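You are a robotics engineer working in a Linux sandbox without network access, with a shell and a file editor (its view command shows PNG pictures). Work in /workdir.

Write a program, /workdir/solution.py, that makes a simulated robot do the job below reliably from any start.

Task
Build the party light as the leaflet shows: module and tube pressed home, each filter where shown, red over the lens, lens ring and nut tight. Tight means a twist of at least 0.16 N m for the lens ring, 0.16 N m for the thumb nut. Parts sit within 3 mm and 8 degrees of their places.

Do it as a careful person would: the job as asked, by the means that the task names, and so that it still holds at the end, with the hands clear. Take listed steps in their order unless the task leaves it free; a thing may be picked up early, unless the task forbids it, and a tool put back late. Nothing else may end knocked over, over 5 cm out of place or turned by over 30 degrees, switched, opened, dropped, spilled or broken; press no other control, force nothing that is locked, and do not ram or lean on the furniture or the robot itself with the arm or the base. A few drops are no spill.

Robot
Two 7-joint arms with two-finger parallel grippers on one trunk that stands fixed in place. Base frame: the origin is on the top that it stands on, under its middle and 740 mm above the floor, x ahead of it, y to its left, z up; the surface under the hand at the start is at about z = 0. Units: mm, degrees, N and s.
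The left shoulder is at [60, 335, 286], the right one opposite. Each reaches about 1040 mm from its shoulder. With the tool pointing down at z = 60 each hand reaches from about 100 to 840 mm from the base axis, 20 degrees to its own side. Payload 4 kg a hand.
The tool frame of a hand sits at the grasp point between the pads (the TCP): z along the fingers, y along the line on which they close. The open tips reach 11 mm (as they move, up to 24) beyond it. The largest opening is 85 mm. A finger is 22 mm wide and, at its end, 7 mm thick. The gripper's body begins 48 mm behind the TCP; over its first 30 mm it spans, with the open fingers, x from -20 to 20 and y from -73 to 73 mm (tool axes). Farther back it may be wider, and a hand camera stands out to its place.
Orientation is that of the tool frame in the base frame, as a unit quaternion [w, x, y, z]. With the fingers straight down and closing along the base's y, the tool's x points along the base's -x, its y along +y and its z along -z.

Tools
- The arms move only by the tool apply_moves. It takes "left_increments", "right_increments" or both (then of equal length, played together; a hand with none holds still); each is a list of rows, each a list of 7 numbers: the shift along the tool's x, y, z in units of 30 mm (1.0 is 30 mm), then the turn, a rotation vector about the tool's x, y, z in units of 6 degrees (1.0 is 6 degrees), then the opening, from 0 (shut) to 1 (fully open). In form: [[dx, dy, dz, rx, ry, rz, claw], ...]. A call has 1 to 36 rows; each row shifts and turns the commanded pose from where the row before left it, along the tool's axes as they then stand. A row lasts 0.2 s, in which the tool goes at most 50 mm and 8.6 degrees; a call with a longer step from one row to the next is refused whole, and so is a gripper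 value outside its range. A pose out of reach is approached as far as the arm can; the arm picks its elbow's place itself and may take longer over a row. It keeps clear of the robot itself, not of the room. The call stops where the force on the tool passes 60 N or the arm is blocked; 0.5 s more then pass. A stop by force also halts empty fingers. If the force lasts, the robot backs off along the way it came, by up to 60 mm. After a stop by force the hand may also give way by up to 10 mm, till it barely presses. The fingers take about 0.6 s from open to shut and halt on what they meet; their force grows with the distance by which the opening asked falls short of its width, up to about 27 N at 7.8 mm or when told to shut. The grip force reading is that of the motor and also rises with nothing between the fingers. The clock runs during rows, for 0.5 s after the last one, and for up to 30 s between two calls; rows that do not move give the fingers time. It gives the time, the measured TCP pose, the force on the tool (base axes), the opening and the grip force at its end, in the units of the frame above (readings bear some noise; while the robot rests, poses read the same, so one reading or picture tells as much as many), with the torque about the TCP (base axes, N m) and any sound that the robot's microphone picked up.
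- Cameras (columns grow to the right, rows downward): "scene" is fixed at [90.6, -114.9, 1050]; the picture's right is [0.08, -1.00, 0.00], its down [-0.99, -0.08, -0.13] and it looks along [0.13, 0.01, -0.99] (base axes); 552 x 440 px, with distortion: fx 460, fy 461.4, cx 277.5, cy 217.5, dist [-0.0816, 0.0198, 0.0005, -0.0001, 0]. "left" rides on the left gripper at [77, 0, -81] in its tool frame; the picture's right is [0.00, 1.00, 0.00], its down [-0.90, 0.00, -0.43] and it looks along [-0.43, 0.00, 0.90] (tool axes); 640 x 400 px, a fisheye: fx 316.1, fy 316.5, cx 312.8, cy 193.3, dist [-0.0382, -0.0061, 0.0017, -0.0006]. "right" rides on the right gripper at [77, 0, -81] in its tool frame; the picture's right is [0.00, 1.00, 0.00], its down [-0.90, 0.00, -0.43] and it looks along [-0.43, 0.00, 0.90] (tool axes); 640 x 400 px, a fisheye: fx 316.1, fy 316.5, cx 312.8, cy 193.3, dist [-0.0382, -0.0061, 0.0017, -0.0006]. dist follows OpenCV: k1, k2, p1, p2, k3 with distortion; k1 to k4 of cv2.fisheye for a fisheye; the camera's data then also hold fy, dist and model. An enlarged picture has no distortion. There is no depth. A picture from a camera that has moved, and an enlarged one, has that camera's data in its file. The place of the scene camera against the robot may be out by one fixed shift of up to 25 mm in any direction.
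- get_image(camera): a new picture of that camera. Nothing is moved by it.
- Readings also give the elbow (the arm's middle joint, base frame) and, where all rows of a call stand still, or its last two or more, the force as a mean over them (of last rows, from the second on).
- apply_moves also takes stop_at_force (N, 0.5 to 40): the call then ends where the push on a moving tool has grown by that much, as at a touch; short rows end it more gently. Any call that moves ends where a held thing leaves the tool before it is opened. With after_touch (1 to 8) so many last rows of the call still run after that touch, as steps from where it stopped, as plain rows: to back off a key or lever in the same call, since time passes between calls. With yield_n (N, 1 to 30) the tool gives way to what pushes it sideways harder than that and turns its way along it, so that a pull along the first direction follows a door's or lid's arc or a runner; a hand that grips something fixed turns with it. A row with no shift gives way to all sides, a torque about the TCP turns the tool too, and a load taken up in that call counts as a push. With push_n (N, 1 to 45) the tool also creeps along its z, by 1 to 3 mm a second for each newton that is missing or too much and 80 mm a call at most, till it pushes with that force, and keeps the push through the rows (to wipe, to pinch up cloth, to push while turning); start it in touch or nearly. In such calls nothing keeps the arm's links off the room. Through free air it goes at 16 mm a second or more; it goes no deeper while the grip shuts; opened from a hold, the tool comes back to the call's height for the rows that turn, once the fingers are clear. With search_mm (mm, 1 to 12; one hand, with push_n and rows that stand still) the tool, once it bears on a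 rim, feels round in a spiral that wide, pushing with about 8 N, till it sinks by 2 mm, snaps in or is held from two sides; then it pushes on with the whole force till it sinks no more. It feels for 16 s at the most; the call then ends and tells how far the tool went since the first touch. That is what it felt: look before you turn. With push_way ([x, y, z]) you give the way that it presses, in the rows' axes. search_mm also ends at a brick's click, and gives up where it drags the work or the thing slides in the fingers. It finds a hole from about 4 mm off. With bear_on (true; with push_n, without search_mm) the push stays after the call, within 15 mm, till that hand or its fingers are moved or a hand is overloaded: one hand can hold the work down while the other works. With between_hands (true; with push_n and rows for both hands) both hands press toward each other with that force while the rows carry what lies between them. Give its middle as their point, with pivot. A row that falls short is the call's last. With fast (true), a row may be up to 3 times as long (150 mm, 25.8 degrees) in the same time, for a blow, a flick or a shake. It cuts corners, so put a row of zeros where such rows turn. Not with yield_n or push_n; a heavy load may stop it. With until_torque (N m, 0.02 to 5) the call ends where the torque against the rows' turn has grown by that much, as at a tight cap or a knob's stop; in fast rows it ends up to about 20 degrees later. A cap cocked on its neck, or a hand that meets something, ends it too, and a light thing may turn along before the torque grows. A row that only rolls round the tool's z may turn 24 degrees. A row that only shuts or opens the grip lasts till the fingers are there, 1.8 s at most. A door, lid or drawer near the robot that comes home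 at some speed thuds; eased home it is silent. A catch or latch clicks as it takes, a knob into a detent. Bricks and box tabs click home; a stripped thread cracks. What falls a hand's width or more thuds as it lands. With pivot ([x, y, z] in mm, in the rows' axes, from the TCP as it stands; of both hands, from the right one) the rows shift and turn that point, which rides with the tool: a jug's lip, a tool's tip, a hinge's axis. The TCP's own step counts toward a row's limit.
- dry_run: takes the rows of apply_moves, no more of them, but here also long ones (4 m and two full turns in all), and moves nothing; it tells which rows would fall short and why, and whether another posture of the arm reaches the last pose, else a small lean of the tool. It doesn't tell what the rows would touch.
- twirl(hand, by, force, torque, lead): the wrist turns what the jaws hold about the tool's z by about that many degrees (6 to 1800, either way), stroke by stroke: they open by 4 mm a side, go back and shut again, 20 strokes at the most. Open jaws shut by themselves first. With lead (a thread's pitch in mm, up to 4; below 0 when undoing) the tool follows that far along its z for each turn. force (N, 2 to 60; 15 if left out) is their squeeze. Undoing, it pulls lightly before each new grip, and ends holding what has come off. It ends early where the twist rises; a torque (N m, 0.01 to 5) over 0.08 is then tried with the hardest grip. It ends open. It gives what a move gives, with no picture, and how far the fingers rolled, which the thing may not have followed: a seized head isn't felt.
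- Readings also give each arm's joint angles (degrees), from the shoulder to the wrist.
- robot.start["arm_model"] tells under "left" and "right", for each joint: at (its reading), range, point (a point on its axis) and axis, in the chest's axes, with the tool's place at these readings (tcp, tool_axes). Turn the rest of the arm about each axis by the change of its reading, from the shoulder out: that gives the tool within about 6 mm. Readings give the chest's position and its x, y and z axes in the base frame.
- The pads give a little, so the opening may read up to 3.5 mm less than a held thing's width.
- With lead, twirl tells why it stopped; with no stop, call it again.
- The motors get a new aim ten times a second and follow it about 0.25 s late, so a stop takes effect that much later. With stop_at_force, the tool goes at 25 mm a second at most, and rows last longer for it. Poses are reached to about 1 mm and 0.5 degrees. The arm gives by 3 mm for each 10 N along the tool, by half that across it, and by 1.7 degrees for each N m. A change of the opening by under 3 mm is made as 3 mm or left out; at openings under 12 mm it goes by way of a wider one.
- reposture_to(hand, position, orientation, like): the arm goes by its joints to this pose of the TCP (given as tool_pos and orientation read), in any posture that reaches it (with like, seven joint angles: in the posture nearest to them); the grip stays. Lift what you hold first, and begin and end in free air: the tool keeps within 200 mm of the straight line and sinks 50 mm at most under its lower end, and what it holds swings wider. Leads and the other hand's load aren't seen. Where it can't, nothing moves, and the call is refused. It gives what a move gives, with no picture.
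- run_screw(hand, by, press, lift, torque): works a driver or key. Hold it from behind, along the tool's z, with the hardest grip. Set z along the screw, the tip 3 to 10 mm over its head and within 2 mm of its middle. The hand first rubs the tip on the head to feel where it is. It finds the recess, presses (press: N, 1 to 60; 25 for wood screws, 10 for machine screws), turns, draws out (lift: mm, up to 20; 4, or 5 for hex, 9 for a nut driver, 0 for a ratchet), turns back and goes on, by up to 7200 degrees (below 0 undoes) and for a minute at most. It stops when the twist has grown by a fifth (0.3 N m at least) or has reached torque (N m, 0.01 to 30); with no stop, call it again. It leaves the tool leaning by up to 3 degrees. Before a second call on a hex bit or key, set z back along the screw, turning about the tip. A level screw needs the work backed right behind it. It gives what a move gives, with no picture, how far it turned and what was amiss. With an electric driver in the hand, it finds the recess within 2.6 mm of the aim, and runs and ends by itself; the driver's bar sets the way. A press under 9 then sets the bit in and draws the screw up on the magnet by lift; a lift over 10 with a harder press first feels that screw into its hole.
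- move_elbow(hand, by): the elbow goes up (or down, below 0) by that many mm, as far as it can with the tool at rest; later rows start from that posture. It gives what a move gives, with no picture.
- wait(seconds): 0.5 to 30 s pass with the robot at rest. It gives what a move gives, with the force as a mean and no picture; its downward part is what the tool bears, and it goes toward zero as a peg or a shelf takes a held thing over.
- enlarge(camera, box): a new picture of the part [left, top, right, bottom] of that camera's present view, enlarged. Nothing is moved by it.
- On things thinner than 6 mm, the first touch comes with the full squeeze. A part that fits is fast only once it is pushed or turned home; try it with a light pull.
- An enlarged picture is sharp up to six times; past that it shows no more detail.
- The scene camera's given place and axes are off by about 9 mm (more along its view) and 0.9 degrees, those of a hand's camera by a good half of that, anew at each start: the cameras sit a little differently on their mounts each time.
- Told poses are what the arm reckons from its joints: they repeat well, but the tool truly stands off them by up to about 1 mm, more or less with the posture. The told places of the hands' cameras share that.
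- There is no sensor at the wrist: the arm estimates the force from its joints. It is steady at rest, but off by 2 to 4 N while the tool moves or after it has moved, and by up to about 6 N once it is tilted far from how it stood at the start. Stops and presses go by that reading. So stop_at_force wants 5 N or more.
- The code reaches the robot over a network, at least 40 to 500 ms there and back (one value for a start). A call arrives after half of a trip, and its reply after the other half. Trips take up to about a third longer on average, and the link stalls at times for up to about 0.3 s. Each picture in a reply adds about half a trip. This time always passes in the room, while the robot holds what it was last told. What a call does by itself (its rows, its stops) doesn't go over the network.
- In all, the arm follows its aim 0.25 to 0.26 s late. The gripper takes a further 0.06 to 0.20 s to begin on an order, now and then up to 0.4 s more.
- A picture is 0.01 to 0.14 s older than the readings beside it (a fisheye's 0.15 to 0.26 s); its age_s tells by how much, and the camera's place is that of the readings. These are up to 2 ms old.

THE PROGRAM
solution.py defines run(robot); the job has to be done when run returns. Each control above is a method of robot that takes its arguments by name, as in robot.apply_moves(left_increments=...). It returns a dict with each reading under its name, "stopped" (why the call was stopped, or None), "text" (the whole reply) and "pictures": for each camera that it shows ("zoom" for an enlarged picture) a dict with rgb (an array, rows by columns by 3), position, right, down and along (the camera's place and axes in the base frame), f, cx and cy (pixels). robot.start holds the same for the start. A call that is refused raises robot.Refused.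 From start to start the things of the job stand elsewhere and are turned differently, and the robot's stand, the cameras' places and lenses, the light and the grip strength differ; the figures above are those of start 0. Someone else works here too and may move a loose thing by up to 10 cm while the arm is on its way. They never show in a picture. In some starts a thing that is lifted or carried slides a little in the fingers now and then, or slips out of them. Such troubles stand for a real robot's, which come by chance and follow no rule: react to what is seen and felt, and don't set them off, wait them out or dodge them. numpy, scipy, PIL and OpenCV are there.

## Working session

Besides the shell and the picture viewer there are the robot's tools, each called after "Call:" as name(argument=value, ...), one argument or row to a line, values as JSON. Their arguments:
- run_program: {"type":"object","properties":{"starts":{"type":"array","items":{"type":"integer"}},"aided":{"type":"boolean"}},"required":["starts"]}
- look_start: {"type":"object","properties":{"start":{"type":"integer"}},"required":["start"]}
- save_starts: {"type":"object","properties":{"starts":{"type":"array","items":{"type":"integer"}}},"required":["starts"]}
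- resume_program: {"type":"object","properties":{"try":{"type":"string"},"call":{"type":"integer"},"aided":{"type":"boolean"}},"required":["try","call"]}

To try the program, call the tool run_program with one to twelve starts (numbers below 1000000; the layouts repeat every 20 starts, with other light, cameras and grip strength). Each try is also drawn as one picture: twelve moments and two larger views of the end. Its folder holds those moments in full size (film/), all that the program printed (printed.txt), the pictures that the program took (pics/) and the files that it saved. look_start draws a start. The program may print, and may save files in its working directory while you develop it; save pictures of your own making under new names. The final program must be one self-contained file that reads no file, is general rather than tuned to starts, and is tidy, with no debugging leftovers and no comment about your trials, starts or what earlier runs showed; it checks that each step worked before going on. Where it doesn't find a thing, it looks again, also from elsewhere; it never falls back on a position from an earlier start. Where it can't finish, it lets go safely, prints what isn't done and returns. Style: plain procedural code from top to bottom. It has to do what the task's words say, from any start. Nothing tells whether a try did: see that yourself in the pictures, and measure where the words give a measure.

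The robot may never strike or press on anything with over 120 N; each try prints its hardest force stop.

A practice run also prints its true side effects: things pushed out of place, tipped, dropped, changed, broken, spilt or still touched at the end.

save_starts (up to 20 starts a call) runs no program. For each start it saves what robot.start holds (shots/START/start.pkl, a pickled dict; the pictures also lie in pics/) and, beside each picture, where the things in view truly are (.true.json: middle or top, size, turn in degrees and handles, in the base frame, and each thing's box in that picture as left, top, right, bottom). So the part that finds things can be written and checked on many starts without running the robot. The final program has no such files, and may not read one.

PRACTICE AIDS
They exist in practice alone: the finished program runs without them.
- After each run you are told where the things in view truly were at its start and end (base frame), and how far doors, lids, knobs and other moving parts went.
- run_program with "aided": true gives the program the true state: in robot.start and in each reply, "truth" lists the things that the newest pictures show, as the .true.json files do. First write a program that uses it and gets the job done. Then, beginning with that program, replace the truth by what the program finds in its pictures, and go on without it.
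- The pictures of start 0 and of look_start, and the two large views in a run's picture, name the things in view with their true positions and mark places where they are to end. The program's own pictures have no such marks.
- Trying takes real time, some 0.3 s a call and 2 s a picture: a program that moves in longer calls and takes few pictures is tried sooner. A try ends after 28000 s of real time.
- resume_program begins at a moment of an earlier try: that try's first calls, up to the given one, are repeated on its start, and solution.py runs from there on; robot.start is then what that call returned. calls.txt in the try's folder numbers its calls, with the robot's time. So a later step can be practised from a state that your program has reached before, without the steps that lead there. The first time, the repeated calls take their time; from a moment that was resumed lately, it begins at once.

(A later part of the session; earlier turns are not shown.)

```bash
cd /workdir; cat src/e_scan.py src/f_plan.py; cat dev/log.py dev/mk.sh dev/ed.py; ls dev runs
```

```text
# ---------------------------------------------------------------- finding the parts

def band(radius, height, x=0, y=0):
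    return circle(radius, 12) + (x, y, height)


def box_band(margin, height):
    ring = circle(1, 24)
    return ring / abs(ring).max(1)[:, None] * (79 + margin, 59 + margin, 0) + (38, 0, height)


# Points of each thing, and the colour that a picture shows there.
SIGNS = {
    "housing": [(band(29, 40), "dark"), (box_band(-12, 40), "dark"), (band(12, 51), "pale"), (box_band(22, 0), "table")],
    "wheel": [(band(27, 6), "pale"), (band(67, 6), "pale"), (band(84, 3), "table"),
              (np.concatenate([band(9, 3, x, y) for x, y in SPOKES]), "table")],
    "tube": [(band(17, 41), "grey"), (band(18, 37), "grey"), (band(38, 22), "table")],
    "ring": [(band(18.5, 14), "dark"), (band(8, 14), "grey"), (band(33, 6), "table")],
    "module": [(band(6, 18), "pale"), (band(4, 4), "gold"), (band(6, 24), "pale"), (band(23, 16), "table")],
    "nut": [(band(7, 15), "gold"), (band(11, 13), "gold"), (band(24, 6), "table")],
    **{name: [(band(5, 12), colour), (band(12, 13), colour), (band(26, 6), "table")]
       for name, colour in dict(red="red", yellow="gold", blue="blue", green="green").items()},
}
LOOKOUTS = [(300, 280), (300, 30), (300, -30), (300, -280), (180, -520), (480, -450), (180, 520), (480, 400),
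            (160, 120), (160, -120), (420, 120), (420, -120), (-20, -600), (-20, 600)]


def stances(name):
    """The ways in which a thing may rest on the table."""
    if name == "module":
        return [frame(11.4 * UP, yaw * UP) @ frame((-18, 0, 0), (0, 90, 0)) for yaw in range(0, 360, 15)]
    return [frame(turn=yaw * UP) for yaw in {"housing": range(0, 360, 4), "wheel": range(0, 90, 4)}.get(name, [0])]


def likeness(view, masks, signs, pose, places):
    """Shifts a pose to each of the places; gives those where the colours agree, and how well they do."""
    scores = np.ones(len(places))
    for points, colour in signs:
        share = shows(view, masks[colour], places[:, None] + carried(pose, points)).mean(1)
        places, scores = places[share > 0.3], (scores * share)[share > 0.3]
    return places, scores


def candidates(view, name):
    """Places where the picture has the colours of a thing, best first, each with its likeliest poses."""
    masks, found = colours(view), []
    places = GRID[length((GRID - view.camera[:3, 3])[..., :2]) < 400]
    places = likeness(view, masks, SIGNS[name][:1], stances(name)[0], places)[0]
    places = places[np.min([gap_to(*thing, places + 5 * UP) for thing in obstacles()], axis=0) > 0]
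    for stance in stances(name):
        found += [(score, place, stance) for place, score in zip(*likeness(view, masks, SIGNS[name], stance, places))]
    found.sort(key=lambda entry: -entry[0])
    while found and found[0][0] > 0.15:
        best = found[0][1]
        poses = {id(stance): frame(place) @ stance for _, place, stance in found[::-1] if length(place - best) < 12}
        order = dict.fromkeys(id(stance) for _, place, stance in found if length(place - best) < 12)
        yield [poses[key] for key in order][:6]
        found = [entry for entry in found if length(entry[1] - best) > 30]


def blockers(view, name):
    """What may hide a thing from the camera."""
    near = [(SHAPES[other], pose) for other, pose in state.things.items() if other != name]
    if state.held and state.held.name != name:
        near.append((SHAPES[state.held.name], view.tool @ state.held.pose))
    return near + [(fingers(view.width), view.tool)]


def fit_in_place(view, name, pose, reach=10):
    """Fits a thing that keeps its height and its way of resting."""
    turn = 8 if name in ("housing", "wheel") or abs(pose[2, 2]) < 0.7 else 0
    return fit(view, SHAPES[name], pose, (6, 6, 0, 0, 0, turn), reach, blockers(view, name))


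def scan(hand, names):
    """Looks about from where the hand is, and notes those of the named things that it finds."""
    view = wide_view(hand)
    add_to_map(view)
    for name in names:
        for poses, _ in zip(candidates(view, name), range(3)):
            close = close_view(hand, carried(poses[0], 1.2 * contour(name)))
            pose, quality = max((fit_in_place(close, name, pose) for pose in poses), key=QUALITY)
            if quality > 0.65:
                state.things[name] = pose
                break
    map_clutter()


def viewpoint(spot, distance):
    """A hand and a pose from which its camera looks at a spot on the table, or None."""
    for hand in sorted(SIDE, key=lambda hand: length(shoulder(hand) - spot)):
        yaw = heading(spot - shoulder(hand))
        poses = np.array([(0, 0, 0, yaw + turn, pitch) for pitch in (25, 0, 45)
                          for turn in (0, 40, -40, 80, -80, 130, -130)])
        poses[:, :3] = spot - tool_axes(poses) @ carried(CAMERA, distance * UP)
        joints = posture(hand, poses)
        for pose in poses[(joint_room(joints) > 3) & (clearance(hand, joints, 85) > 30)]:
            return hand, pose
    return None


def survey(names, spots, least=0):
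    """Looks from above one spot after another until all the named things are found."""
    for name in names:
        state.things.pop(name, None)
    for spot in spots:
        missing = [name for name in names if name not in state.things]
        if not missing and least <= 0:
            return
        place = viewpoint(np.array([*spot, 0.0]), 440)
        if place:
            try:
                travel(*place)
            except Trouble:
                continue
            hand, least = place[0], least - 1
            set_opening(hand, 85)
            if not state.calibrated[hand]:
                calibrate(hand)
            scan(hand, missing)
    missing = [name for name in names if name not in state.things]
    if missing:
        raise Trouble("cannot find the " + ", ".join(missing))


def begin(robot):
    """Reads the start, finds the leaflet and parks both arms."""
    vars(state).update(
        robot=robot, read={}, sounds=[], held=None, things={}, coming=[], clutter=[], wood={},
        last={}, done=["housing"], setbacks=0, dice=np.random.default_rng(0),
        space=np.zeros(GRID.shape[:2]), bare=np.zeros(GRID.shape[:2], bool), paper=np.zeros(GRID.shape[:2], bool),
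        mount=dict.fromkeys(SIDE, CAMERA), calibrated=dict.fromkeys(SIDE, False),
        opening=dict.fromkeys(SIDE, 85), parked=dict.fromkeys(SIDE, True))
    note(robot.start)
    state.aim = {hand: measured(hand) for hand in SIDE}
    for hand in SIDE:
        add_to_map(as_view(hand, robot.start["pictures"][hand]))
        go(hand, raised(state.aim[hand], max(0, HIGH - state.aim[hand][2])), rest=2)
        add_to_map(wide_view(hand))
    state.parking = {hand: state.aim[hand].copy() for hand in SIDE}
    state.leaflet = find_leaflet()
    if state.leaflet is None:
        raise Trouble("cannot find the leaflet")
    for hand in SIDE:
        park(hand)


# ---------------------------------------------------------------- choosing grips

def part(width, pads, base, seat, rim, rest, push):
    """A part's width in the fingers and how far above its foot they end; what it is mounted on, and where;
    the heights of its foot on the rim of that place and when it is in; the force that puts it in."""
    return SimpleNamespace(**locals())


PARTS = {
    "module": part(22.8, 11, "housing", (0, 0, 41.5), 51, 41.5, 26),
    "tube": part(40.2, 14, "housing", (0, 0, 40), 51, 40, 28),
    "ring": part(43.8, 4, "housing", (0, 0, 74), 82, 79, 7),
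    "wheel": part(24.6, 8, "housing", (50, 0, 97.4), 132, 97.4, 7),
    "red": part(31.6, 8.5, "wheel", (-50, 0, 0), 103.4, 97.4, 7),
    "yellow": part(31.6, 8.5, "wheel", (0, 50, 0), 103.4, 97.4, 7),
    "blue": part(31.6, 8.5, "wheel", (50, 0, 0), 103.4, 97.4, 7),
    "green": part(31.6, 8.5, "wheel", (0, -50, 0), 103.4, 97.4, 7),
    "nut": part(28.2, 4, "wheel", (0, 0, 24), 132, 127, 7),
}
SPARE = 12


def seat_of(name):
    base = PARTS[name].base
    return (state.things[base] if base in state.done else seat_of(base)) @ frame(PARTS[name].seat)


def rest_of(name):
    """Where a part comes to rest when it is put in, before any screwing."""
    pose = seat_of(name)
    pose[2, 3] = PARTS[name].rest
    return pose


def grip_for(name, lean):
    """The pose of a part in the tool frame, when the fingers lean so far from its axis."""
    c, s = np.cos(np.radians(lean)), np.sin(np.radians(lean))
    height = PARTS[name].pads + 11 * abs(s) if c > -0.3 else SHAPES[name][0][-1][-1] - 3 - 11 * abs(s)
    tip = tool_frame([8 * s * abs(s), 0, height, 0, lean])
    return np.linalg.inv(tip @ frame(-tips(PARTS[name].width) * UP))


def tool_poses(grip, pose, step=10):
    """The tool poses, all round, at which a part held with this grip has this pose."""
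    lean = np.degrees(np.arctan2(grip[0, 2], -grip[2, 2]))
    if abs(pose[2, 2]) > 0.7:
        spin = heading((tool_frame([0, 0, 0, 0, lean]) @ grip)[:3, 0])
        yaws = heading(pose[:3, 0]) - spin + np.arange(0, 360, step)
    else:
        yaws = heading(pose[:3, 2]) + np.array([0, 180])
    ahead = pose[0, 2] * np.cos(np.radians(yaws)) + pose[1, 2] * np.sin(np.radians(yaws))
    poses = np.c_[np.zeros((len(yaws), 3)), yaws, wrapped(lean - np.degrees(np.arctan2(ahead, pose[2, 2])))]
    poses[:, :3] = pose[:3, 3] - tool_axes(poses) @ grip[:3, 3]
    return poses


def nearest_yaw(poses, yaw):
    return poses[np.argmin(abs(wrapped(poses[:, 3] - yaw)))]


def hover(poses):
    return np.maximum(raised(poses, 45), [-np.inf, -np.inf, LOW, -np.inf, -np.inf])


def costs(hand, poses, width):
    """How awkward each pose is for an arm; endless where it is out of reach or too close to something."""
    joints = posture(hand, poses)
    room = np.minimum(joint_room(joints), joint_room(posture(hand, hover(poses))))
    gap, usable = np.zeros(len(poses)), (room > 2) & (abs(poses[:, 4]) < 70)
    if usable.any():
        gap[usable] = clearance(hand, joints[usable], width)
    cost = abs(poses[:, 4]) - 2.5 * np.minimum(gap, 16) - np.minimum(room, 20)
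    return np.where(gap > 3, cost + state.dice.normal(0, 6 * state.setbacks, len(poses)), np.inf)


def placing_costs(hand, name, poses, goal):
    """On the housing the camera is best kept on the side away from the shaft."""
    cost = costs(hand, poses, PARTS[name].width + SPARE)
    if goal[2, 3] > 30:
        way = goal[:3, 3] - carried(state.things["housing"], np.array([50, 0, 0]))
        way = way if length(way[:2]) > 20 else -state.things["housing"][:3, 0]
        cost += abs(wrapped(poses[:, 3] - heading(way))) * (0.3 if name == "wheel" else 0.08)
    return cost


def plan_move(name, pose, goal):
    """The cost, hand, grip and tool pose for taking a part so that it can be put at the goal."""
    best = (np.inf, None, None, None)
    tilts = 90 - 90 * np.round([pose[2, 2], goal[2, 2]])
    extras = range(-40, 41, 10) if tilts[0] == tilts[1] else range(-20, 21, 10)
    for hand in SIDE:
        for lean in {wrapped(sign * (tilts.mean() + extra)) for sign in (1, -1) for extra in extras}:
            grip = grip_for(name, lean)
            takes, puts = tool_poses(grip, pose), tool_poses(grip, goal)
            taking = costs(hand, takes, PARTS[name].width + SPARE)
            if taking.min() < np.inf:
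                putting = placing_costs(hand, name, puts, goal)
                total = taking + (np.tile(putting.reshape(4, 9).min(0), 4) if name == "wheel" else putting.min())
                best = min(best, (total.min() + 10 * state.parked[hand], hand, grip, takes[total.argmin()]),
                           key=itemgetter(0))
    return best


def plan_placing(goal):
    """The cost and the tool pose for putting the held part at a goal."""
    held = state.held
    poses = tool_poses(held.pose, goal, 90 if held.name == "wheel" else 10)
    cost = placing_costs(held.hand, held.name, poses, goal)
    return cost.min(), poses[cost.argmin()]


def free_spots(name):
    """Places on the table with room for a part, the nearest to the housing first."""
    spots, need = GRID[::10, ::10].reshape(-1, 3), PARTS[name].width / 2 + 45 + 60 * (name == "wheel")
    spots = spots[(room_at(spots + 5 * UP) > need) & (on_map(state.space, spots) > need)]
    spots = spots[length((spots - seat_of("wheel")[:3, 3])[:, :2]) > 150]
    return spots[np.argsort(length(spots - state.things["housing"][:3, 3]))]


def way_station(name):
    """Where to put a part down so that the next grip can take it to its place."""
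    options = []
    for spot in free_spots(name)[:60]:
        for stance in stances(name)[::2]:
            station = frame(spot) @ stance
            first = plan_placing(station)[0] if state.held else plan_move(name, state.things[name], station)[0]
            if first < np.inf:
                options.append((first + 2 * min(plan_move(name, station, rest_of(name))[0], 500), station))
        if sum(cost < 500 for cost, _ in options) >= 8:
            break
    if not options:
        raise Trouble(f"cannot reach the {name}")
    return min(options, key=itemgetter(0))[1]


def gets_shut_in(name):
    """Whether a part on the table will be out of reach once the wheel is on."""
    state.coming = [("wheel", seat_of("wheel"))]
    cost = plan_move(name, state.things[name], rest_of(name))[0]
    state.coming = []
    return cost == np.inf


def screwing_range(name):
    """A hand, the pose at which its strokes begin, and how far it can turn clockwise from there."""
    poses, options = tool_poses(grip_for(name, 0), seat_of(name) @ frame(1 * UP))[::-1], []
    for hand in SIDE:
        usable = np.tile(costs(hand, poses, PARTS[name].width + 10) < np.inf, 2)
        for first in range(36):
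            sweep = 10 * np.cumprod(usable[first:first + 29]).sum() - 10
            options.append((min(sweep, 110) + sweep / 20 - 15 * state.parked[hand], hand, poses[first], sweep))
    _, hand, pose, sweep = max(options, key=itemgetter(0))
    if sweep < 40:
        raise Trouble(f"no room to turn the {name}")
    return hand, pose, sweep


import pickle as _pk, time as _time
np.set_printoptions(precision=1, suppress=True, linewidth=200)
_N=[0]
_as_view=as_view
def as_view(hand,picture):
    v=_as_view(hand,picture);v.id=None
    if picture is not state.robot.start["pictures"][hand]:
        _N[0]+=1;v.id=_N[0]
        ok,png=cv2.imencode('.png',picture['rgb'])
        _pk.dump(dict(png=png,view={k:x for k,x in vars(v).items() if k!='image'},things=dict(state.things),held=state.held and vars(state.held).copy(),leaflet=getattr(state,'leaflet',None),wood=dict(state.wood),truth=state.read.get('truth')),open(f'v{v.id:03d}.pkl','wb'))
    return v
_LONG=dict(housing='party light housing',wheel='filter wheel',tube='lens tube',ring='lens ring',nut='thumb nut',module='led module',red='red filter',green='green filter',blue='blue filter',yellow='yellow filter')
_LOG=open('log.txt','w')
def L(*a):print(f"{state.read.get('time',0):6.1f}",*a,file=_LOG,flush=True)
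_FF=open('fits.pkl','wb');_TOP=['']
_fit=fit
def fit(view,shape,pose,freedom,reach,blockers=(),axes=None):
    P,q=_fit(view,shape,pose,freedom,reach,blockers,axes)
    _FF.write(_pk.dumps(dict(id=view.id,shape=shape,pose=pose,freedom=freedom,reach=reach,blockers=blockers,axes=axes,out=P,q=q)));_FF.flush()
    n=[k for k in SHAPES if SHAPES[k] is shape]
    if n and (q>.4 or view.dist is None and _TOP[-1]!='scan'):L('  fit',view.id,n[0] if n else 'pads',P[:3,3],'moved',(P-pose)[:3,3],Rotation.from_matrix(P[:3,:3]@pose[:3,:3].T).as_rotvec(degrees=True),'q %.2f'%q)
    return P,q
_note=note
def note(reply):
    r=_note(reply)
    x=[l[:110] for l in reply['text'].splitlines() if l.startswith('heard') or 'out of reach' in l]+([reply['stopped'][:110]] if reply.get('stopped') else [])
    if x:L('   !',x)
    return r
def _trace(name):
    f=globals()[name]
    def g(*a,**k):
        L(name,*[x for x in a if isinstance(x,(str,int,float)) or (isinstance(x,np.ndarray) and x.ndim==1)])
        _TOP.append(name)
        try:return f(*a,**k)
        except Trouble as e:
            if not hasattr(e,'seen'):L(name,'TROUBLE',e);e.seen=1
            raise
        finally:_TOP.pop()
    globals()[name]=g
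for _n in 'travel scan survey park pick mount put_down seat tighten shift release check find measure_base back_off'.split():
    if _n in globals():_trace(_n)

def _tr(n):
    t=[t for t in (state.read.get('truth') or []) if t['name']==_LONG[n]]
    return t and (t[0]['centre'],t[0]['yaw'],t[0]['tilt'],t[0]['foot_top_z'])
_look=look
def look(hand,name,pose):
    v=_look(hand,name,pose);L('  truth',name,_tr(name));return v
_cv=close_view
def close_view(hand,points):
    r=state.robot
    if not hasattr(r,'_wrapped'):
        e=r.enlarge
        def en(**k):
            x=e(**k);state.read['truth']=x.get('truth');return x
        try:r.enlarge=en;r._wrapped=1
        except Exception:pass
    return _cv(hand,points)
cd /workdir && cat src/[a-y]_*.py dev/log.py $@ > solution.py && python3 -m py_compile solution.py
def sub(f,a,b):
    f='/workdir/src/'+f if '/' not in f else f
    s=open(f).read();assert s.count(a)==1,(f,a,s.count(a));open(f,'w').write(s.replace(a,b))
dev:
bundle.py
cstat.py
e1.py
e2.py
e3.py
e4.py
e5.py
ed.py
grid.py
leaf.py
lib0.py
log.py
m1.py
m2.py
m3.py
meas.py
mk.sh
mock.py
mont.py
mounts.pkl
ortho.py
pk.py
poses.pkl
show.py
t1.py
t10.py
t2.py
t3.py
t4.py
t5.py
t6.py
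t7.py
t8.py
t9.py
vz.py

runs:
002_start14
003_start7
004_start2
005_start2
006_start2
007_start7
008_start7
009_start7
010_start7
011_start7
012_start7
013_start7
014_start7
015_start7
016_start7
017_start7
018_start7
019_start7
020_start7
022_start2
022_start6
023_start2
023_start6
024_start2
024_start6
025_start1
025_start10
025_start11
025_start12
025_start16
025_start3
026_start12
027_start12
028_start2
028_start7
029_start0
029_start1
029_start10
029_start11
029_start2
029_start3
029_start4
029_start5
029_start6
029_start7
029_start8
029_start9
```

```bash
cd /workdir; ls runs/029_start7 | grep -v '^v' ; grep -n -A70 'tighten ring' runs/029_start7/log.txt | head -130
```

```text
calls.txt
film
film.png
fits.pkl
log.txt
pics
printed.txt
solution.py
105: 205.9 tighten ring
106- 207.4 travel left [ 306.6 -127.8  190.   412.8    0. ]
107- 212.5 measure_base left housing
108- 212.5   truth housing ([269.0, -124.0, 66.0], 173.0, 0, [0.0, 132.0])
109- 212.5   fit 34 housing [ 307.2 -127.     0. ] moved [0.5 0.8 0. ] [0.  0.  0.2] q 0.86
110- 220.2    ! ['heard: pop']
111- 220.2    twist 60 -0.03 [-1.0, 4.4, 13.8] [308.4, -128.0, 100.9] 43.9
112- 221.8    twist 120 -0.13 [1.6, 1.0, 13.7] [307.9, -128.9, 100.4] 43.9
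113- 224.1    ! ['heard: snap']
114- 229.6    twist 60 -0.08 [-1.5, 4.1, 12.8] [307.4, -127.8, 101.0] 43.9
115- 231.1    twist 120 -0.07 [-0.8, 2.0, 13.7] [307.2, -128.1, 101.0] 43.9
116- 238.9    twist 60 -0.10 [-1.6, 5.8, 14.6] [307.3, -127.9, 100.7] 44.4
117- 240.5    twist 120 -0.04 [-1.2, 2.0, 14.1] [307.2, -127.9, 100.4] 44.4
118- 248.3    twist 60 -0.01 [-2.9, 3.9, 14.7] [307.2, -127.6, 101.0] 43.9
119- 249.9    twist 120 0.03 [-2.4, 1.8, 13.3] [307.2, -128.1, 101.0] 43.9
120- 256.4    ! ['heard: pop']
121- 259.8    ! ['stopped in row 14 (left hand): the force on the tool changed by as much as was asked; the commanded pose now l']
122- 261.3    twist 60 -0.01 [-2.7, 5.4, 16.4] [307.0, -128.1, 99.9] 43.7
123- 262.9    twist 120 -0.04 [-2.1, 4.1, 16.2] [306.8, -128.0, 99.6] 43.7
124- 272.1    ! ['stopped in row 12 (left hand): the force on the tool changed by as much as was asked; the commanded pose now l']
125- 273.6    twist 60 -0.01 [-1.2, 3.1, 12.7] [307.5, -128.5, 99.1] 44.4
126- 275.2    twist 120 0.04 [-0.4, -0.2, 12.8] [306.9, -129.2, 99.1] 44.4
127- 284.8    ! ['stopped in row 13 (left hand): the force on the tool changed by as much as was asked; the commanded pose now l']
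128- 286.3    twist 60 0.14 [-0.8, 3.2, 14.7] [307.3, -128.5, 98.9] 43.9
129- 287.9    twist 120 -0.10 [-1.7, 0.7, 12.9] [307.0, -128.7, 98.7] 43.9
130- 297.8    ! ['stopped in row 13 (left hand): the force on the tool changed by as much as was asked; the commanded pose now l']
131- 299.3    twist 60 0.08 [-1.7, 1.7, 10.2] [307.4, -127.9, 98.3] 43.7
132- 300.8    twist 120 0.05 [-0.8, 2.1, 10.3] [307.4, -128.0, 98.2] 43.7
133- 309.9    ! ['stopped in row 12 (left hand): the force on the tool changed by as much as was asked; the commanded pose now l']
134- 311.4    twist 60 0.01 [-1.7, 4.5, 15.0] [307.2, -128.2, 99.7] 43.9
135- 312.9    twist 120 0.07 [0.4, 2.7, 14.3] [306.8, -128.5, 98.6] 43.9
136- 322.4    ! ['stopped in row 12 (left hand): the force on the tool changed by as much as was asked; the commanded pose now l']
137- 323.8    twist 60 0.02 [-1.0, 3.7, 15.4] [307.7, -128.5, 100.3] 44.4
138- 325.4    twist 120 0.11 [0.9, 1.3, 15.4] [307.2, -128.9, 100.3] 44.4
139- 334.8    ! ['stopped in row 13 (left hand): the force on the tool changed by as much as was asked; the commanded pose now l']
140- 336.3    twist 60 0.06 [0.1, 2.1, 9.7] [307.7, -128.2, 98.2] 43.9
141- 337.8    twist 120 0.03 [1.6, 1.7, 10.6] [307.5, -128.8, 97.8] 43.9
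142- 347.0    ! ['stopped in row 12 (left hand): the force on the tool changed by as much as was asked; the commanded pose now l']
143- 348.5    twist 60 0.06 [-1.6, 3.7, 18.3] [307.5, -128.2, 101.0] 43.9
144- 350.1    twist 120 0.11 [-0.8, 1.6, 17.0] [307.3, -129.5, 101.0] 43.9
145- 360.0    ! ['stopped in row 13 (left hand): the force on the tool changed by as much as was asked; the commanded pose now l']
146- 361.5    twist 60 0.01 [-0.9, 0.7, 9.8] [307.5, -128.2, 98.1] 44.4
147- 363.1    twist 120 0.09 [-0.4, 1.1, 9.9] [306.6, -128.5, 98.1] 44.4
148- 372.6    ! ['stopped in row 14 (left hand): the force on the tool changed by as much as was asked; the commanded pose now l']
149- 374.1    twist 60 -0.09 [-0.5, 3.7, 17.0] [307.5, -128.3, 101.2] 43.7
150- 375.6    twist 120 -0.03 [-1.4, 2.3, 18.2] [307.2, -129.0, 100.8] 43.7
151- 385.0    ! ['stopped in row 13 (left hand): the force on the tool changed by as much as was asked; the commanded pose now l']
152- 386.6    twist 60 -0.14 [-0.1, 3.0, 14.4] [307.9, -128.7, 99.3] 43.9
153- 388.3    twist 120 -0.09 [0.7, 2.4, 12.2] [306.8, -128.9, 99.5] 43.9
154- 397.9    ! ['stopped in row 13 (left hand): the force on the tool changed by as much as was asked; the commanded pose now l']
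155- 399.4    twist 60 0.02 [-1.0, 3.7, 15.1] [307.5, -128.8, 99.3] 44.4
156- 401.1    twist 120 -0.01 [0.3, 1.0, 15.7] [306.8, -129.4, 99.7] 44.4
157- 410.8    ! ['stopped in row 14 (left hand): the force on the tool changed by as much as was asked; the commanded pose now l']
158- 412.2    twist 60 -0.01 [0.1, 2.8, 11.4] [308.0, -128.5, 98.8] 43.9
159- 413.8    twist 120 0.10 [0.0, 3.2, 10.5] [307.5, -129.0, 98.8] 43.9
160- 418.1 tighten TROUBLE the ring does not get tight
161- 418.1 back_off
162: 419.9 tighten ring
163- 420.8 travel left [ 307.2 -127.   190.   413.     0. ]
164- 423.3 measure_base left housing
165- 423.3   truth housing ([269.0, -124.0, 66.0], 173.0, 0, [0.0, 132.0])
166- 423.3   fit 35 housing [ 307.1 -127.1    0. ] moved [-0.1 -0.2  0. ] [0.  0.  0.1] q 0.85
167- 432.6    ! ['stopped in row 12 (left hand): the force on the tool changed by as much as was asked; the commanded pose now l']
168- 434.3    twist 60 -0.06 [-2.5, 2.5, 13.1] [307.2, -128.1, 99.4] 43.9
169- 435.9    twist 120 -0.06 [-0.1, 0.4, 10.9] [307.1, -128.3, 99.2] 43.7
170- 444.9    ! ['stopped in row 12 (left hand): the force on the tool changed by as much as was asked; the commanded pose now l']
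171- 446.4    twist 60 0.09 [-1.5, 3.5, 12.5] [307.0, -128.4, 100.1] 44.4
172- 448.0    twist 120 0.11 [-0.3, 3.4, 14.0] [307.2, -128.1, 99.8] 44.4
173- 457.2    ! ['stopped in row 12 (left hand): the force on the tool changed by as much as was asked; the commanded pose now l']
174- 458.7    twist 60 -0.07 [-1.7, 5.9, 18.6] [306.9, -128.3, 101.6] 44.4
175- 460.4    twist 120 0.01 [-0.9, 2.0, 17.1] [306.9, -129.2, 101.4] 43.9
176- 470.5    ! ['stopped in row 13 (left hand): the force on the tool changed by as much as was asked; the commanded pose now l']
177- 472.0    twist 60 -0.00 [-2.5, 2.7, 15.6] [306.9, -128.5, 99.7] 43.7
178- 473.6    twist 120 0.01 [-0.3, 2.8, 15.6] [306.9, -128.7, 99.7] 43.7
179- 483.3    ! ['stopped in row 14 (left hand): the force on the tool changed by as much as was asked; the commanded pose now l']
180- 484.8    twist 60 0.10 [-0.1, 2.1, 7.8] [307.2, -128.3, 97.4] 44.4
181- 486.5    twist 120 0.01 [0.5, 0.5, 9.2] [306.7, -128.3, 97.6] 44.4
182- 495.8    ! ['stopped in row 14 (left hand): the force on the tool changed by as much as was asked; the commanded pose now l']
183- 497.3    twist 60 0.07 [-0.4, 4.6, 15.3] [307.5, -128.4, 99.7] 43.9
184- 498.9    twist 120 0.05 [-0.1, 2.7, 15.0] [307.0, -128.8, 99.6] 43.9
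185- 508.0    ! ['stopped in row 11 (left hand): the force on the tool changed by as much as was asked; the commanded pose now l']
186- 509.4    twist 60 0.03 [-2.0, 3.5, 11.6] [307.4, -128.0, 98.3] 43.7
187- 511.1    twist 120 0.13 [0.2, 1.2, 10.7] [307.3, -128.3, 98.3] 43.7
188- 519.8    ! ['stopped in row 12 (left hand): the force on the tool changed by as much as was asked; the commanded pose now l']
189- 521.4    twist 60 0.07 [-1.2, 5.4, 18.7] [307.3, -127.9, 101.1] 44.4
190- 522.9    twist 120 0.00 [0.6, 2.8, 18.6] [307.4, -129.2, 100.8] 44.4
191- 533.1    ! ['stopped in row 14 (left hand): the force on the tool changed by as much as was asked; the commanded pose now l']
192- 534.6    twist 60 -0.11 [0.5, 4.3, 12.0] [307.6, -128.4, 98.1] 43.9
193- 536.1    twist 120 0.10 [0.1, 0.4, 13.5] [307.0, -129.1, 98.1] 43.9
194- 545.7    ! ['stopped in row 13 (left hand): the force on the tool changed by as much as was asked; the commanded pose now l']
195- 547.3    twist 60 0.07 [-0.4, 4.2, 13.9] [307.2, -128.4, 99.0] 43.9
196- 548.9    twist 120 0.08 [-1.1, 1.3, 13.4] [306.7, -128.4, 99.1] 43.9
197- 558.7    ! ['stopped in row 14 (left hand): the force on the tool changed by as much as was asked; the commanded pose now l']
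198- 560.2    twist 60 0.04 [-0.2, 1.8, 8.2] [307.2, -127.4, 97.3] 44.4
199- 561.8    twist 120 -0.01 [0.7, 0.0, 8.7] [306.9, -128.1, 97.0] 44.4
200- 571.0    ! ['stopped in row 13 (left hand): the force on the tool changed by as much as was asked; the commanded pose now l']
201- 572.5    twist 60 0.05 [-2.8, 3.0, 11.0] [307.5, -128.1, 98.8] 43.9
202- 574.1    twist 120 0.06 [-1.6, 2.0, 11.7] [307.2, -128.1, 98.7] 43.9
203- 584.4    ! ['stopped in row 12 (left hand): the force on the tool changed by as much as was asked; the commanded pose now l']
204- 585.9    twist 60 0.00 [-1.7, 4.8, 19.6] [307.4, -128.4, 101.5] 43.7
205- 587.4    twist 120 0.07 [0.8, 3.2, 18.6] [307.2, -129.6, 101.7] 43.7
206- 597.1    ! ['stopped in row 13 (left hand): the force on the tool changed by as much as was asked; the commanded pose now l']
207- 598.6    twist 60 0.09 [-1.9, 3.1, 15.4] [307.3, -128.2, 99.7] 44.4
208- 600.2    twist 120 0.03 [-0.1, 3.2, 16.9] [307.4, -129.0, 100.1] 44.4
209- 609.6    ! ['stopped in row 13 (left hand): the force on the tool changed by as much as was asked; the commanded pose now l']
210- 611.1    twist 60 -0.05 [1.5, 2.3, 9.2] [307.5, -128.3, 97.5] 43.9
211- 612.7    twist 120 0.00 [1.4, 1.9, 9.8] [307.0, -128.7, 97.6] 43.9
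212- 621.8    ! ['stopped in row 12 (left hand): the force on the tool changed by as much as was asked; the commanded pose now l']
213- 623.3    twist 60 0.10 [-0.2, 4.5, 16.3] [307.4, -128.1, 99.2] 43.9
214- 624.9    twist 120 0.16 [0.1, 1.2, 13.3] [306.9, -128.6, 98.7] 43.9
215- 634.1    ! ['stopped in row 12 (left hand): the force on the tool changed by as much as was asked; the commanded pose now l']
216- 635.7    twist 60 0.08 [-0.2, 2.5, 14.9] [307.9, -128.4, 100.5] 44.4
217- 637.3    twist 120 0.09 [0.4, 3.5, 16.4] [306.7, -129.0, 100.2] 44.4
218- 641.8 tighten TROUBLE the ring does not get tight
219- 641.8 back_off
220: 643.6 tighten ring
221- 644.5 travel left [ 307.1 -127.1  190.   413.     0. ]
222- 647.0 measure_base left housing
223- 647.0   truth housing ([269.0, -124.0, 66.0], 173.0, 0, [0.0, 132.0])
224- 647.0   fit 36 housing [ 307.  -126.6    0. ] moved [-0.   0.5  0. ] [0.  0.  0.1] q 0.80
225- 656.7    ! ['stopped in row 13 (left hand): the force on the tool changed by as much as was asked; the commanded pose now l']
226- 658.2    twist 60 0.08 [-1.5, 3.0, 11.1] [307.9, -128.3, 98.8] 44.4
227- 659.8    twist 120 0.05 [-0.2, 0.2, 10.9] [307.3, -128.7, 98.8] 44.4
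228- 669.2    ! ['stopped in row 12 (left hand): the force on the tool changed by as much as was asked; the commanded pose now l']
229- 670.8    twist 60 -0.03 [-1.3, 4.2, 19.8] [307.6, -128.0, 101.6] 43.9
230- 672.3    twist 120 0.01 [-0.9, 2.0, 18.6] [307.2, -128.8, 101.7] 43.9
231- 682.2    ! ['stopped in row 14 (left hand): the force on the tool changed by as much as was asked; the commanded pose now l']
232- 683.7    twist 60 -0.06 [-0.3, 3.0, 14.1] [307.5, -128.3, 99.3] 44.4
233- 685.3    twist 120 -0.03 [-0.5, 0.8, 15.1] [306.9, -128.9, 99.3] 44.4
234- 694.9    ! ['stopped in row 14 (left hand): the force on the tool changed by as much as was asked; the commanded pose now l']
```

```bash
cd /workdir; grep -n -A45 'tighten ring' runs/029_start0/log.txt | head -70; head -c 1500 runs/029_start0/calls.txt; cat dev/e4.py | head -80
```

```text
137: 314.9 tighten ring
138- 316.8 travel right [356.1  19.6 190.   82.3   0. ]
139- 324.6 measure_base right housing
140- 324.6   truth housing ([391.0, 34.0, 66.0], 22.0, 0, [0.0, 132.0])
141- 324.6   fit 44 housing [355.5  20.2   0. ] moved [-0.5  0.6  0. ] [0.  0.  0.1] q 0.92
142- 333.0    twist 60 0.04 [-2.1, -3.0, 14.2] [356.5, 19.9, 100.5] 44.0
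143- 334.8    ! ['heard: pop']
144- 334.8    twist 120 -0.14 [-2.5, -5.1, 12.3] [356.5, 19.3, 100.3] 44.0
145- 337.3    ! ['heard: snap']
146- 343.2    twist 60 0.07 [-2.1, -2.6, 13.0] [356.2, 20.1, 99.2] 44.4
147- 344.9    twist 120 -0.01 [-0.1, -4.7, 13.0] [356.3, 19.6, 98.7] 44.0
148- 353.0    twist 60 0.04 [0.6, -3.6, 14.0] [356.3, 20.1, 99.9] 44.4
149- 354.7    twist 120 -0.02 [-1.6, -4.5, 14.2] [356.2, 19.6, 99.4] 44.4
150- 363.2    twist 60 0.05 [-2.3, -2.1, 16.2] [356.1, 20.0, 100.4] 43.6
151- 365.0    twist 120 0.06 [-3.8, -6.6, 14.5] [355.9, 20.0, 100.3] 43.6
152- 373.2    twist 60 -0.07 [0.5, -4.2, 12.2] [356.5, 20.3, 99.3] 44.0
153- 374.9    twist 120 0.00 [0.0, -2.8, 12.1] [356.3, 19.2, 98.7] 43.6
154- 383.0    twist 60 0.07 [-1.4, -4.2, 12.2] [355.8, 20.1, 99.7] 44.4
155- 384.7    twist 120 0.04 [-3.4, -4.7, 12.4] [356.0, 19.7, 99.2] 44.4
156- 392.7    twist 60 -0.01 [2.1, -3.3, 14.2] [356.2, 20.3, 100.1] 44.0
157- 394.4    twist 120 -0.18 [0.8, -4.8, 12.8] [356.2, 19.5, 99.4] 44.0
158- 403.1    twist 60 0.09 [0.1, -4.2, 13.5] [356.1, 20.0, 99.9] 43.6
159- 405.2    twist 120 0.05 [0.0, -3.3, 4.0] [355.2, 20.7, 95.1] 44.0
160- 414.1    twist 60 0.18 [0.0, -2.4, 1.0] [355.2, 20.3, 94.3] 44.0
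161- 415.8    twist 120 0.15 [0.1, 2.2, -0.9] [354.0, 22.0, 93.2] 44.0
162- 418.9    ! ['heard: pop']
163- 428.5    twist 60 0.10 [2.9, -1.5, -0.4] [357.9, 19.2, 93.8] 43.1
164- 430.1    twist 120 0.00 [1.1, -5.3, 0.0] [356.6, 18.3, 93.2] 43.6
165- 441.9    twist 60 0.01 [3.5, -3.1, -0.6] [357.2, 19.2, 93.3] 44.4
166- 443.6    twist 120 -0.11 [0.1, -4.9, 0.5] [355.2, 19.4, 94.0] 44.4
167- 455.0    twist 60 -0.14 [4.0, -3.3, 1.3] [358.4, 19.7, 96.1] 43.6
168- 456.7    twist 120 0.03 [2.4, -7.0, 3.3] [358.0, 17.6, 96.1] 43.6
169- 468.9    twist 60 -0.11 [4.7, -1.2, -0.2] [358.0, 19.6, 94.9] 43.6
170- 470.5    twist 120 -0.11 [1.8, -7.7, -1.1] [357.4, 18.2, 94.4] 43.6
171- 481.9    twist 60 -0.13 [2.4, -2.9, -0.7] [356.7, 19.3, 94.7] 44.0
172- 483.8    twist 120 -0.01 [-2.5, -5.2, -0.3] [354.8, 20.0, 95.2] 44.0
173- 495.2    twist 60 0.07 [4.1, -2.3, 0.4] [357.8, 20.1, 97.5] 43.6
174- 496.8    twist 120 -0.06 [1.3, -6.8, 3.3] [357.4, 18.2, 97.6] 43.6
175- 508.6    twist 60 0.22 [1.2, -1.0, -0.6] [357.9, 19.6, 96.2] 43.6
176- 510.5    twist 120 -0.06 [0.6, -5.4, 2.4] [357.0, 18.1, 96.2] 43.6
177- 520.1    ! ['stopped in row 12 (right hand): the force on the tool changed by as much as was asked; the commanded pose now ']
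178- 521.7    twist 60 0.18 [-1.6, -5.1, 25.3] [358.3, 19.9, 103.9] 42.9
179- 523.4    twist 120 0.18 [-3.0, -11.1, 26.9] [357.8, 18.1, 103.6] 42.9
180- 528.3 tighten TROUBLE the ring does not get tight
181- 528.3 back_off
182: 530.3 tighten ring
183- 531.3 travel right [355.5  20.2 190.   82.4   0. ]
184- 533.8 measure_base right housing
185- 533.8   truth housing ([392.0, 30.0, 66.0], 17.0, 0, [0.0, 132.0])
186- 533.8   fit 45 housing [357.4  15.    0. ] moved [ 1.9 -5.2  0. ] [0. 0. 0.] q 0.62
187- 545.6    twist 60 -0.21 [-2.5, 0.9, -1.6] [355.2, 17.1, 93.7] 44.0
188- 547.3    twist 120 -0.10 [-0.8, 0.0, 0.8] [356.9, 15.8, 93.2] 44.0
189- 559.1    twist 60 0.08 [-1.1, 2.4, -0.8] [356.7, 17.2, 94.2] 43.6
190- 560.9    twist 120 0.01 [0.6, 1.7, -0.9] [356.5, 16.3, 94.1] 43.6
191- 573.1    twist 60 0.08 [-2.0, 0.3, -1.7] [356.4, 16.1, 94.1] 44.0
192- 574.8    twist 120 0.05 [-2.8, 0.0, -1.1] [356.6, 16.4, 94.6] 44.0
193- 586.6    twist 60 -0.01 [-2.5, 0.9, -1.9] [356.2, 16.0, 94.7] 44.4
194- 589.0    twist 120 -0.05 [-0.5, 1.0, -1.7] [357.7, 15.2, 94.5] 44.4
195- 601.3    twist 60 -0.08 [-1.2, 0.0, -0.7] [356.9, 15.9, 95.1] 43.6
196- 603.0    twist 120 -0.07 [-2.1, 1.0, -0.7] [356.5, 16.5, 95.1] 43.6
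197- 614.6    twist 60 0.10 [-4.0, 0.7, -0.4] [356.5, 15.8, 95.2] 44.4
198- 616.2    twist 120 -0.09 [-0.1, 0.0, -0.3] [357.4, 15.0, 96.1] 44.4
199- 626.0    ! ['stopped in row 12 (right hand): the force on the tool changed by as much as was asked; the commanded pose now ']
200- 627.8    twist 60 0.26 [-4.0, -5.1, 22.4] [356.2, 16.0, 102.4] 44.0
201- 629.0    twist 72 0.13 [-5.0, -5.2, 21.3] [356.7, 15.7, 102.4] 44.4
202- 630.6    twist 120 0.14 [-4.7, -1.4, 21.8] [356.3, 15.9, 102.1] 44.4
203- 643.2    twist 60 0.01 [-1.9, 0.2, 2.9] [357.1, 16.0, 93.3] 43.6
204- 644.9    twist 120 0.17 [-0.7, 1.3, 0.0] [356.8, 16.0, 93.5] 43.6
205- 656.6    twist 60 -0.01 [-2.2, -0.9, -0.7] [356.6, 15.8, 92.7] 44.0
206- 658.2    twist 120 0.01 [-0.5, 0.4, -0.9] [356.7, 16.0, 93.5] 44.0
1 1.5 s apply_moves
2 1.8 s get_image
3 3.9 s apply_moves
4 4.2 s get_image
5 12.1 s reposture_to
6 16.9 s reposture_to
7 17.9 s apply_moves
8 26.0 s reposture_to
9 27.0 s apply_moves
10 30.2 s reposture_to
11 33.3 s reposture_to
12 34.7 s apply_moves
13 35.6 s apply_moves
14 35.9 s enlarge
15 39.6 s get_image
16 45.6 s enlarge
17 47.7 s enlarge
18 49.4 s enlarge
19 51.1 s enlarge
20 51.7 s enlarge
21 52.4 s enlarge
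22 53.2 s enlarge
23 53.8 s enlarge
24 54.5 s enlarge
25 55.5 s enlarge
26 56.0 s enlarge
27 56.7 s enlarge
28 60.2 s reposture_to
29 61.5 s apply_moves
30 62.5 s apply_moves
31 62.8 s get_image
32 64.1 s enlarge
33 65.8 s enlarge
34 66.7 s enlarge
35 67.6 s enlarge
36 68.3 s enlarge
37 69.1 s enlarge
38 70.6 s apply_moves
39 74.7 s reposture_to
40 78.7 s reposture_to
41 79.7 s apply_moves
42 83.7 s reposture_to
43 87.8 s reposture_to
44 89.2 s apply_moves
45 90.1 s apply_moves
46 90.4 s enlarge
47 94.3 s get_image
48 98.1 s reposture_to
49 99.4 s apply_moves
50 100.4 s apply_moves
51 100.7 s get_image
52 102.2 s enlarge
53 105.2 s apply_moves
54 112.4 s reposture_to
55 114.8 s apply_moves
56 115.0 s enlarge
57 116.3 s apply_moves
58 119.5 s apply_moves
59 120.7 s apply_moves
60 123.2 s apply_moves
61 126.6 s reposture_to
62 129.7 s reposture_to
63 131.3 s apply_moves
64 131.6 s enlarge
65 132.1 s enlarge
66 133.6 s apply_moves
67 138.2 s apply_moves
68 139.5 s apply_moves
69 143.7 s apply_moves
70 144.9 s apply_moves
71 147.6 s apply_moves
72 147.9 s enlarge
73 1

def run(robot):
    begin(robot)
    try:survey(list(SIGNS),LOOKOUTS[:8],least=4)
    except Trouble as e:print(e)
    print(state.read['time'],{k:v[:2,3].round().tolist() for k,v in state.things.items()})
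```

```bash
cd /workdir; for r in runs/02[2-8]*; do echo == $r; grep -h -E 'pop|snap|tighten' $r/log.txt 2>/dev/null | head -12; done; ls runs/014_start7; cat runs/014_start7/printed.txt | head -120
```

```text
== runs/022_start2
== runs/022_start6
== runs/023_start2
== runs/023_start6
== runs/024_start2
== runs/024_start6
== runs/025_start1
== runs/025_start10
== runs/025_start11
== runs/025_start12
== runs/025_start16
== runs/025_start3
== runs/026_start12
== runs/027_start12
== runs/028_start2
== runs/028_start7
 153.6    ! ['heard: snap', 'stopped in row 20 (left hand): the force on the tool changed by as much as was asked; the commanded pose now l']
 220.8    ! ['heard: snap']
 255.2 tighten ring
 271.0    ! ['heard: pop']
 274.3    ! ['heard: snap']
 343.9    ! ['heard: pop']
 345.6    ! ['heard: snap']
 352.1    ! ['heard: pop']
 355.8    ! ['heard: snap']
 364.0    ! ['heard: pop']
 656.9 tighten TROUBLE the ring does not get tight
 658.7 tighten ring
calls.txt
film
film.png
printed.txt
solution.py
yaw -61.1 z 97.4 Fz 0.3 Mz 0.03 w 44.4 [(104.0, 75.0), (-115.0, 40.0), (173.0, 0.0)] []
grip [ 306.7 -128.6   97.3] F [-0.5, 0.7, -0.3] M [-0.23, 0.01, -0.01] w 53.1 0.0 t 173.1 None ['heard: snap']
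grip [ 306.1 -128.5   97.8] F [-2.2, 3.3, 2.0] M [-0.11, 0.23, 0.05] w 44.4 39.8 t 177.3 None []
     q [ 99.7  65.8  81.8  89.5 -65.7  83.  -63.5] model [  61.57   40.87    0.     87.9    -0.44   51.25 -111.35]
yaw -60.0 z 97.4 Fz 2.7 Mz 0.25 w 44.4 [(-6.0, 75.0), (-115.0, 40.0), (173.0, 0.0)] []
grip [ 305.8 -128.4   97.4] F [-1.2, 1.2, 0.1] M [-0.25, -0.09, 0.18] w 53.1 0.1 t 188.2 None []
grip [ 306.  -128.2   96.5] F [-1.8, 2.6, 1.7] M [-0.22, 0.14, 0.02] w 44.4 39.5 t 192.2 None []
     q [ 99.8  66.5  82.7  89.8 -66.5  83.6 -62.9] model [  61.57   40.95    0.     88.04   -0.44   51.03 -111.19]
yaw 19.7 z 96.4 Fz 0.3 Mz 0.23 w 44.4 [(-36.0, 75.0), (-115.0, 40.0), (173.0, 0.0)] []
yaw -60.0 z 96.0 Fz 1.9 Mz 0.02 w 44.4 [(-116.0, 75.0), (-115.0, 40.0), (173.0, 0.0)] []
grip [ 306.  -128.3   96. ] F [0.0, 0.9, -0.4] M [-0.19, 0.11, 0.01] w 53.1 0.0 t 203.1 None []
grip [ 306.  -128.1   95.3] F [-2.1, 0.7, 0.9] M [0.02, 0.12, 0.01] w 44.4 39.3 t 207.3 None []
     q [ 99.9  67.5  83.9  89.7 -67.5  84.7 -62.3] model [  61.56   41.11    0.     87.98   -0.43   51.04 -111.09]
yaw -59.8 z 94.8 Fz 3.8 Mz 0.2 w 44.4 [(134.0, 74.0), (-115.0, 40.0), (173.0, 0.0)] []
grip [ 306.  -128.7   93.6] F [-0.2, 1.1, 0.6] M [-0.28, 0.08, -0.01] w 53.1 0.1 t 217.9 None []
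grip [ 306.3 -128.2   94.6] F [-0.5, 3.3, 2.1] M [-0.18, 0.34, -0.04] w 43.9 39.1 t 222.2 None []
     q [ 99.8  68.3  84.8  89.8 -68.5  85.8 -61.8] model [  61.33   41.14    0.     88.08   -0.88   50.82 -110.68]
yaw 40.5 z 94.6 Fz 3.0 Mz 0.35 w 43.9 [(125.0, 74.0), (-116.0, 40.0), (173.0, 0.0)] []
yaw 38.4 z 94.6 Fz 3.6 Mz 0.32 w 43.9 [(123.0, 74.0), (-116.0, 40.0), (173.0, 0.0)] []
yaw 36.5 z 94.5 Fz 3.9 Mz 0.21 w 43.9 [(122.0, 74.0), (-116.0, 40.0), (173.0, 0.0)] []
yaw 34.6 z 94.4 Fz 3.4 Mz 0.32 w 43.9 [(122.0, 74.0), (-116.0, 40.0), (173.0, 0.0)] []
yaw 32.7 z 94.4 Fz 1.8 Mz 0.47 w 43.7 [(121.0, 74.0), (-117.0, 40.0), (173.0, 0.0)] []
yaw 30.9 z 94.4 Fz 1.4 Mz 0.54 w 43.7 [(119.0, 74.0), (-118.0, 40.0), (173.0, 0.0)] []
yaw 29.0 z 94.4 Fz 3.7 Mz 0.47 w 43.7 [(118.0, 74.0), (-119.0, 40.0), (173.0, 0.0)] []
yaw 26.7 z 94.4 Fz 1.4 Mz 0.54 w 43.7 [(116.0, 74.0), (-121.0, 40.0), (173.0, 0.0)] []
yaw 25.0 z 94.3 Fz 1.4 Mz 0.49 w 43.7 [(115.0, 74.0), (-122.0, 40.0), (173.0, 0.0)] []
yaw 22.8 z 94.3 Fz 0.6 Mz 0.55 w 43.7 [(113.0, 74.0), (-124.0, 40.0), (173.0, 0.0)] []
yaw 20.6 z 94.3 Fz 0.9 Mz 0.46 w 43.7 [(111.0, 74.0), (-126.0, 40.0), (173.0, 0.0)] []
yaw 18.8 z 94.3 Fz 0.1 Mz 0.62 w 43.7 [(110.0, 74.0), (-128.0, 40.0), (173.0, 0.0)] []
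yaw 16.7 z 94.3 Fz 0.1 Mz 0.54 w 43.7 [(108.0, 74.0), (-130.0, 40.0), (173.0, 0.0)] []
yaw 14.9 z 94.3 Fz 0.0 Mz 0.44 w 43.7 [(106.0, 74.0), (-131.0, 40.0), (173.0, 0.0)] []
yaw 12.7 z 94.3 Fz 0.4 Mz 0.43 w 43.7 [(104.0, 74.0), (-133.0, 40.0), (173.0, 0.0)] []
```

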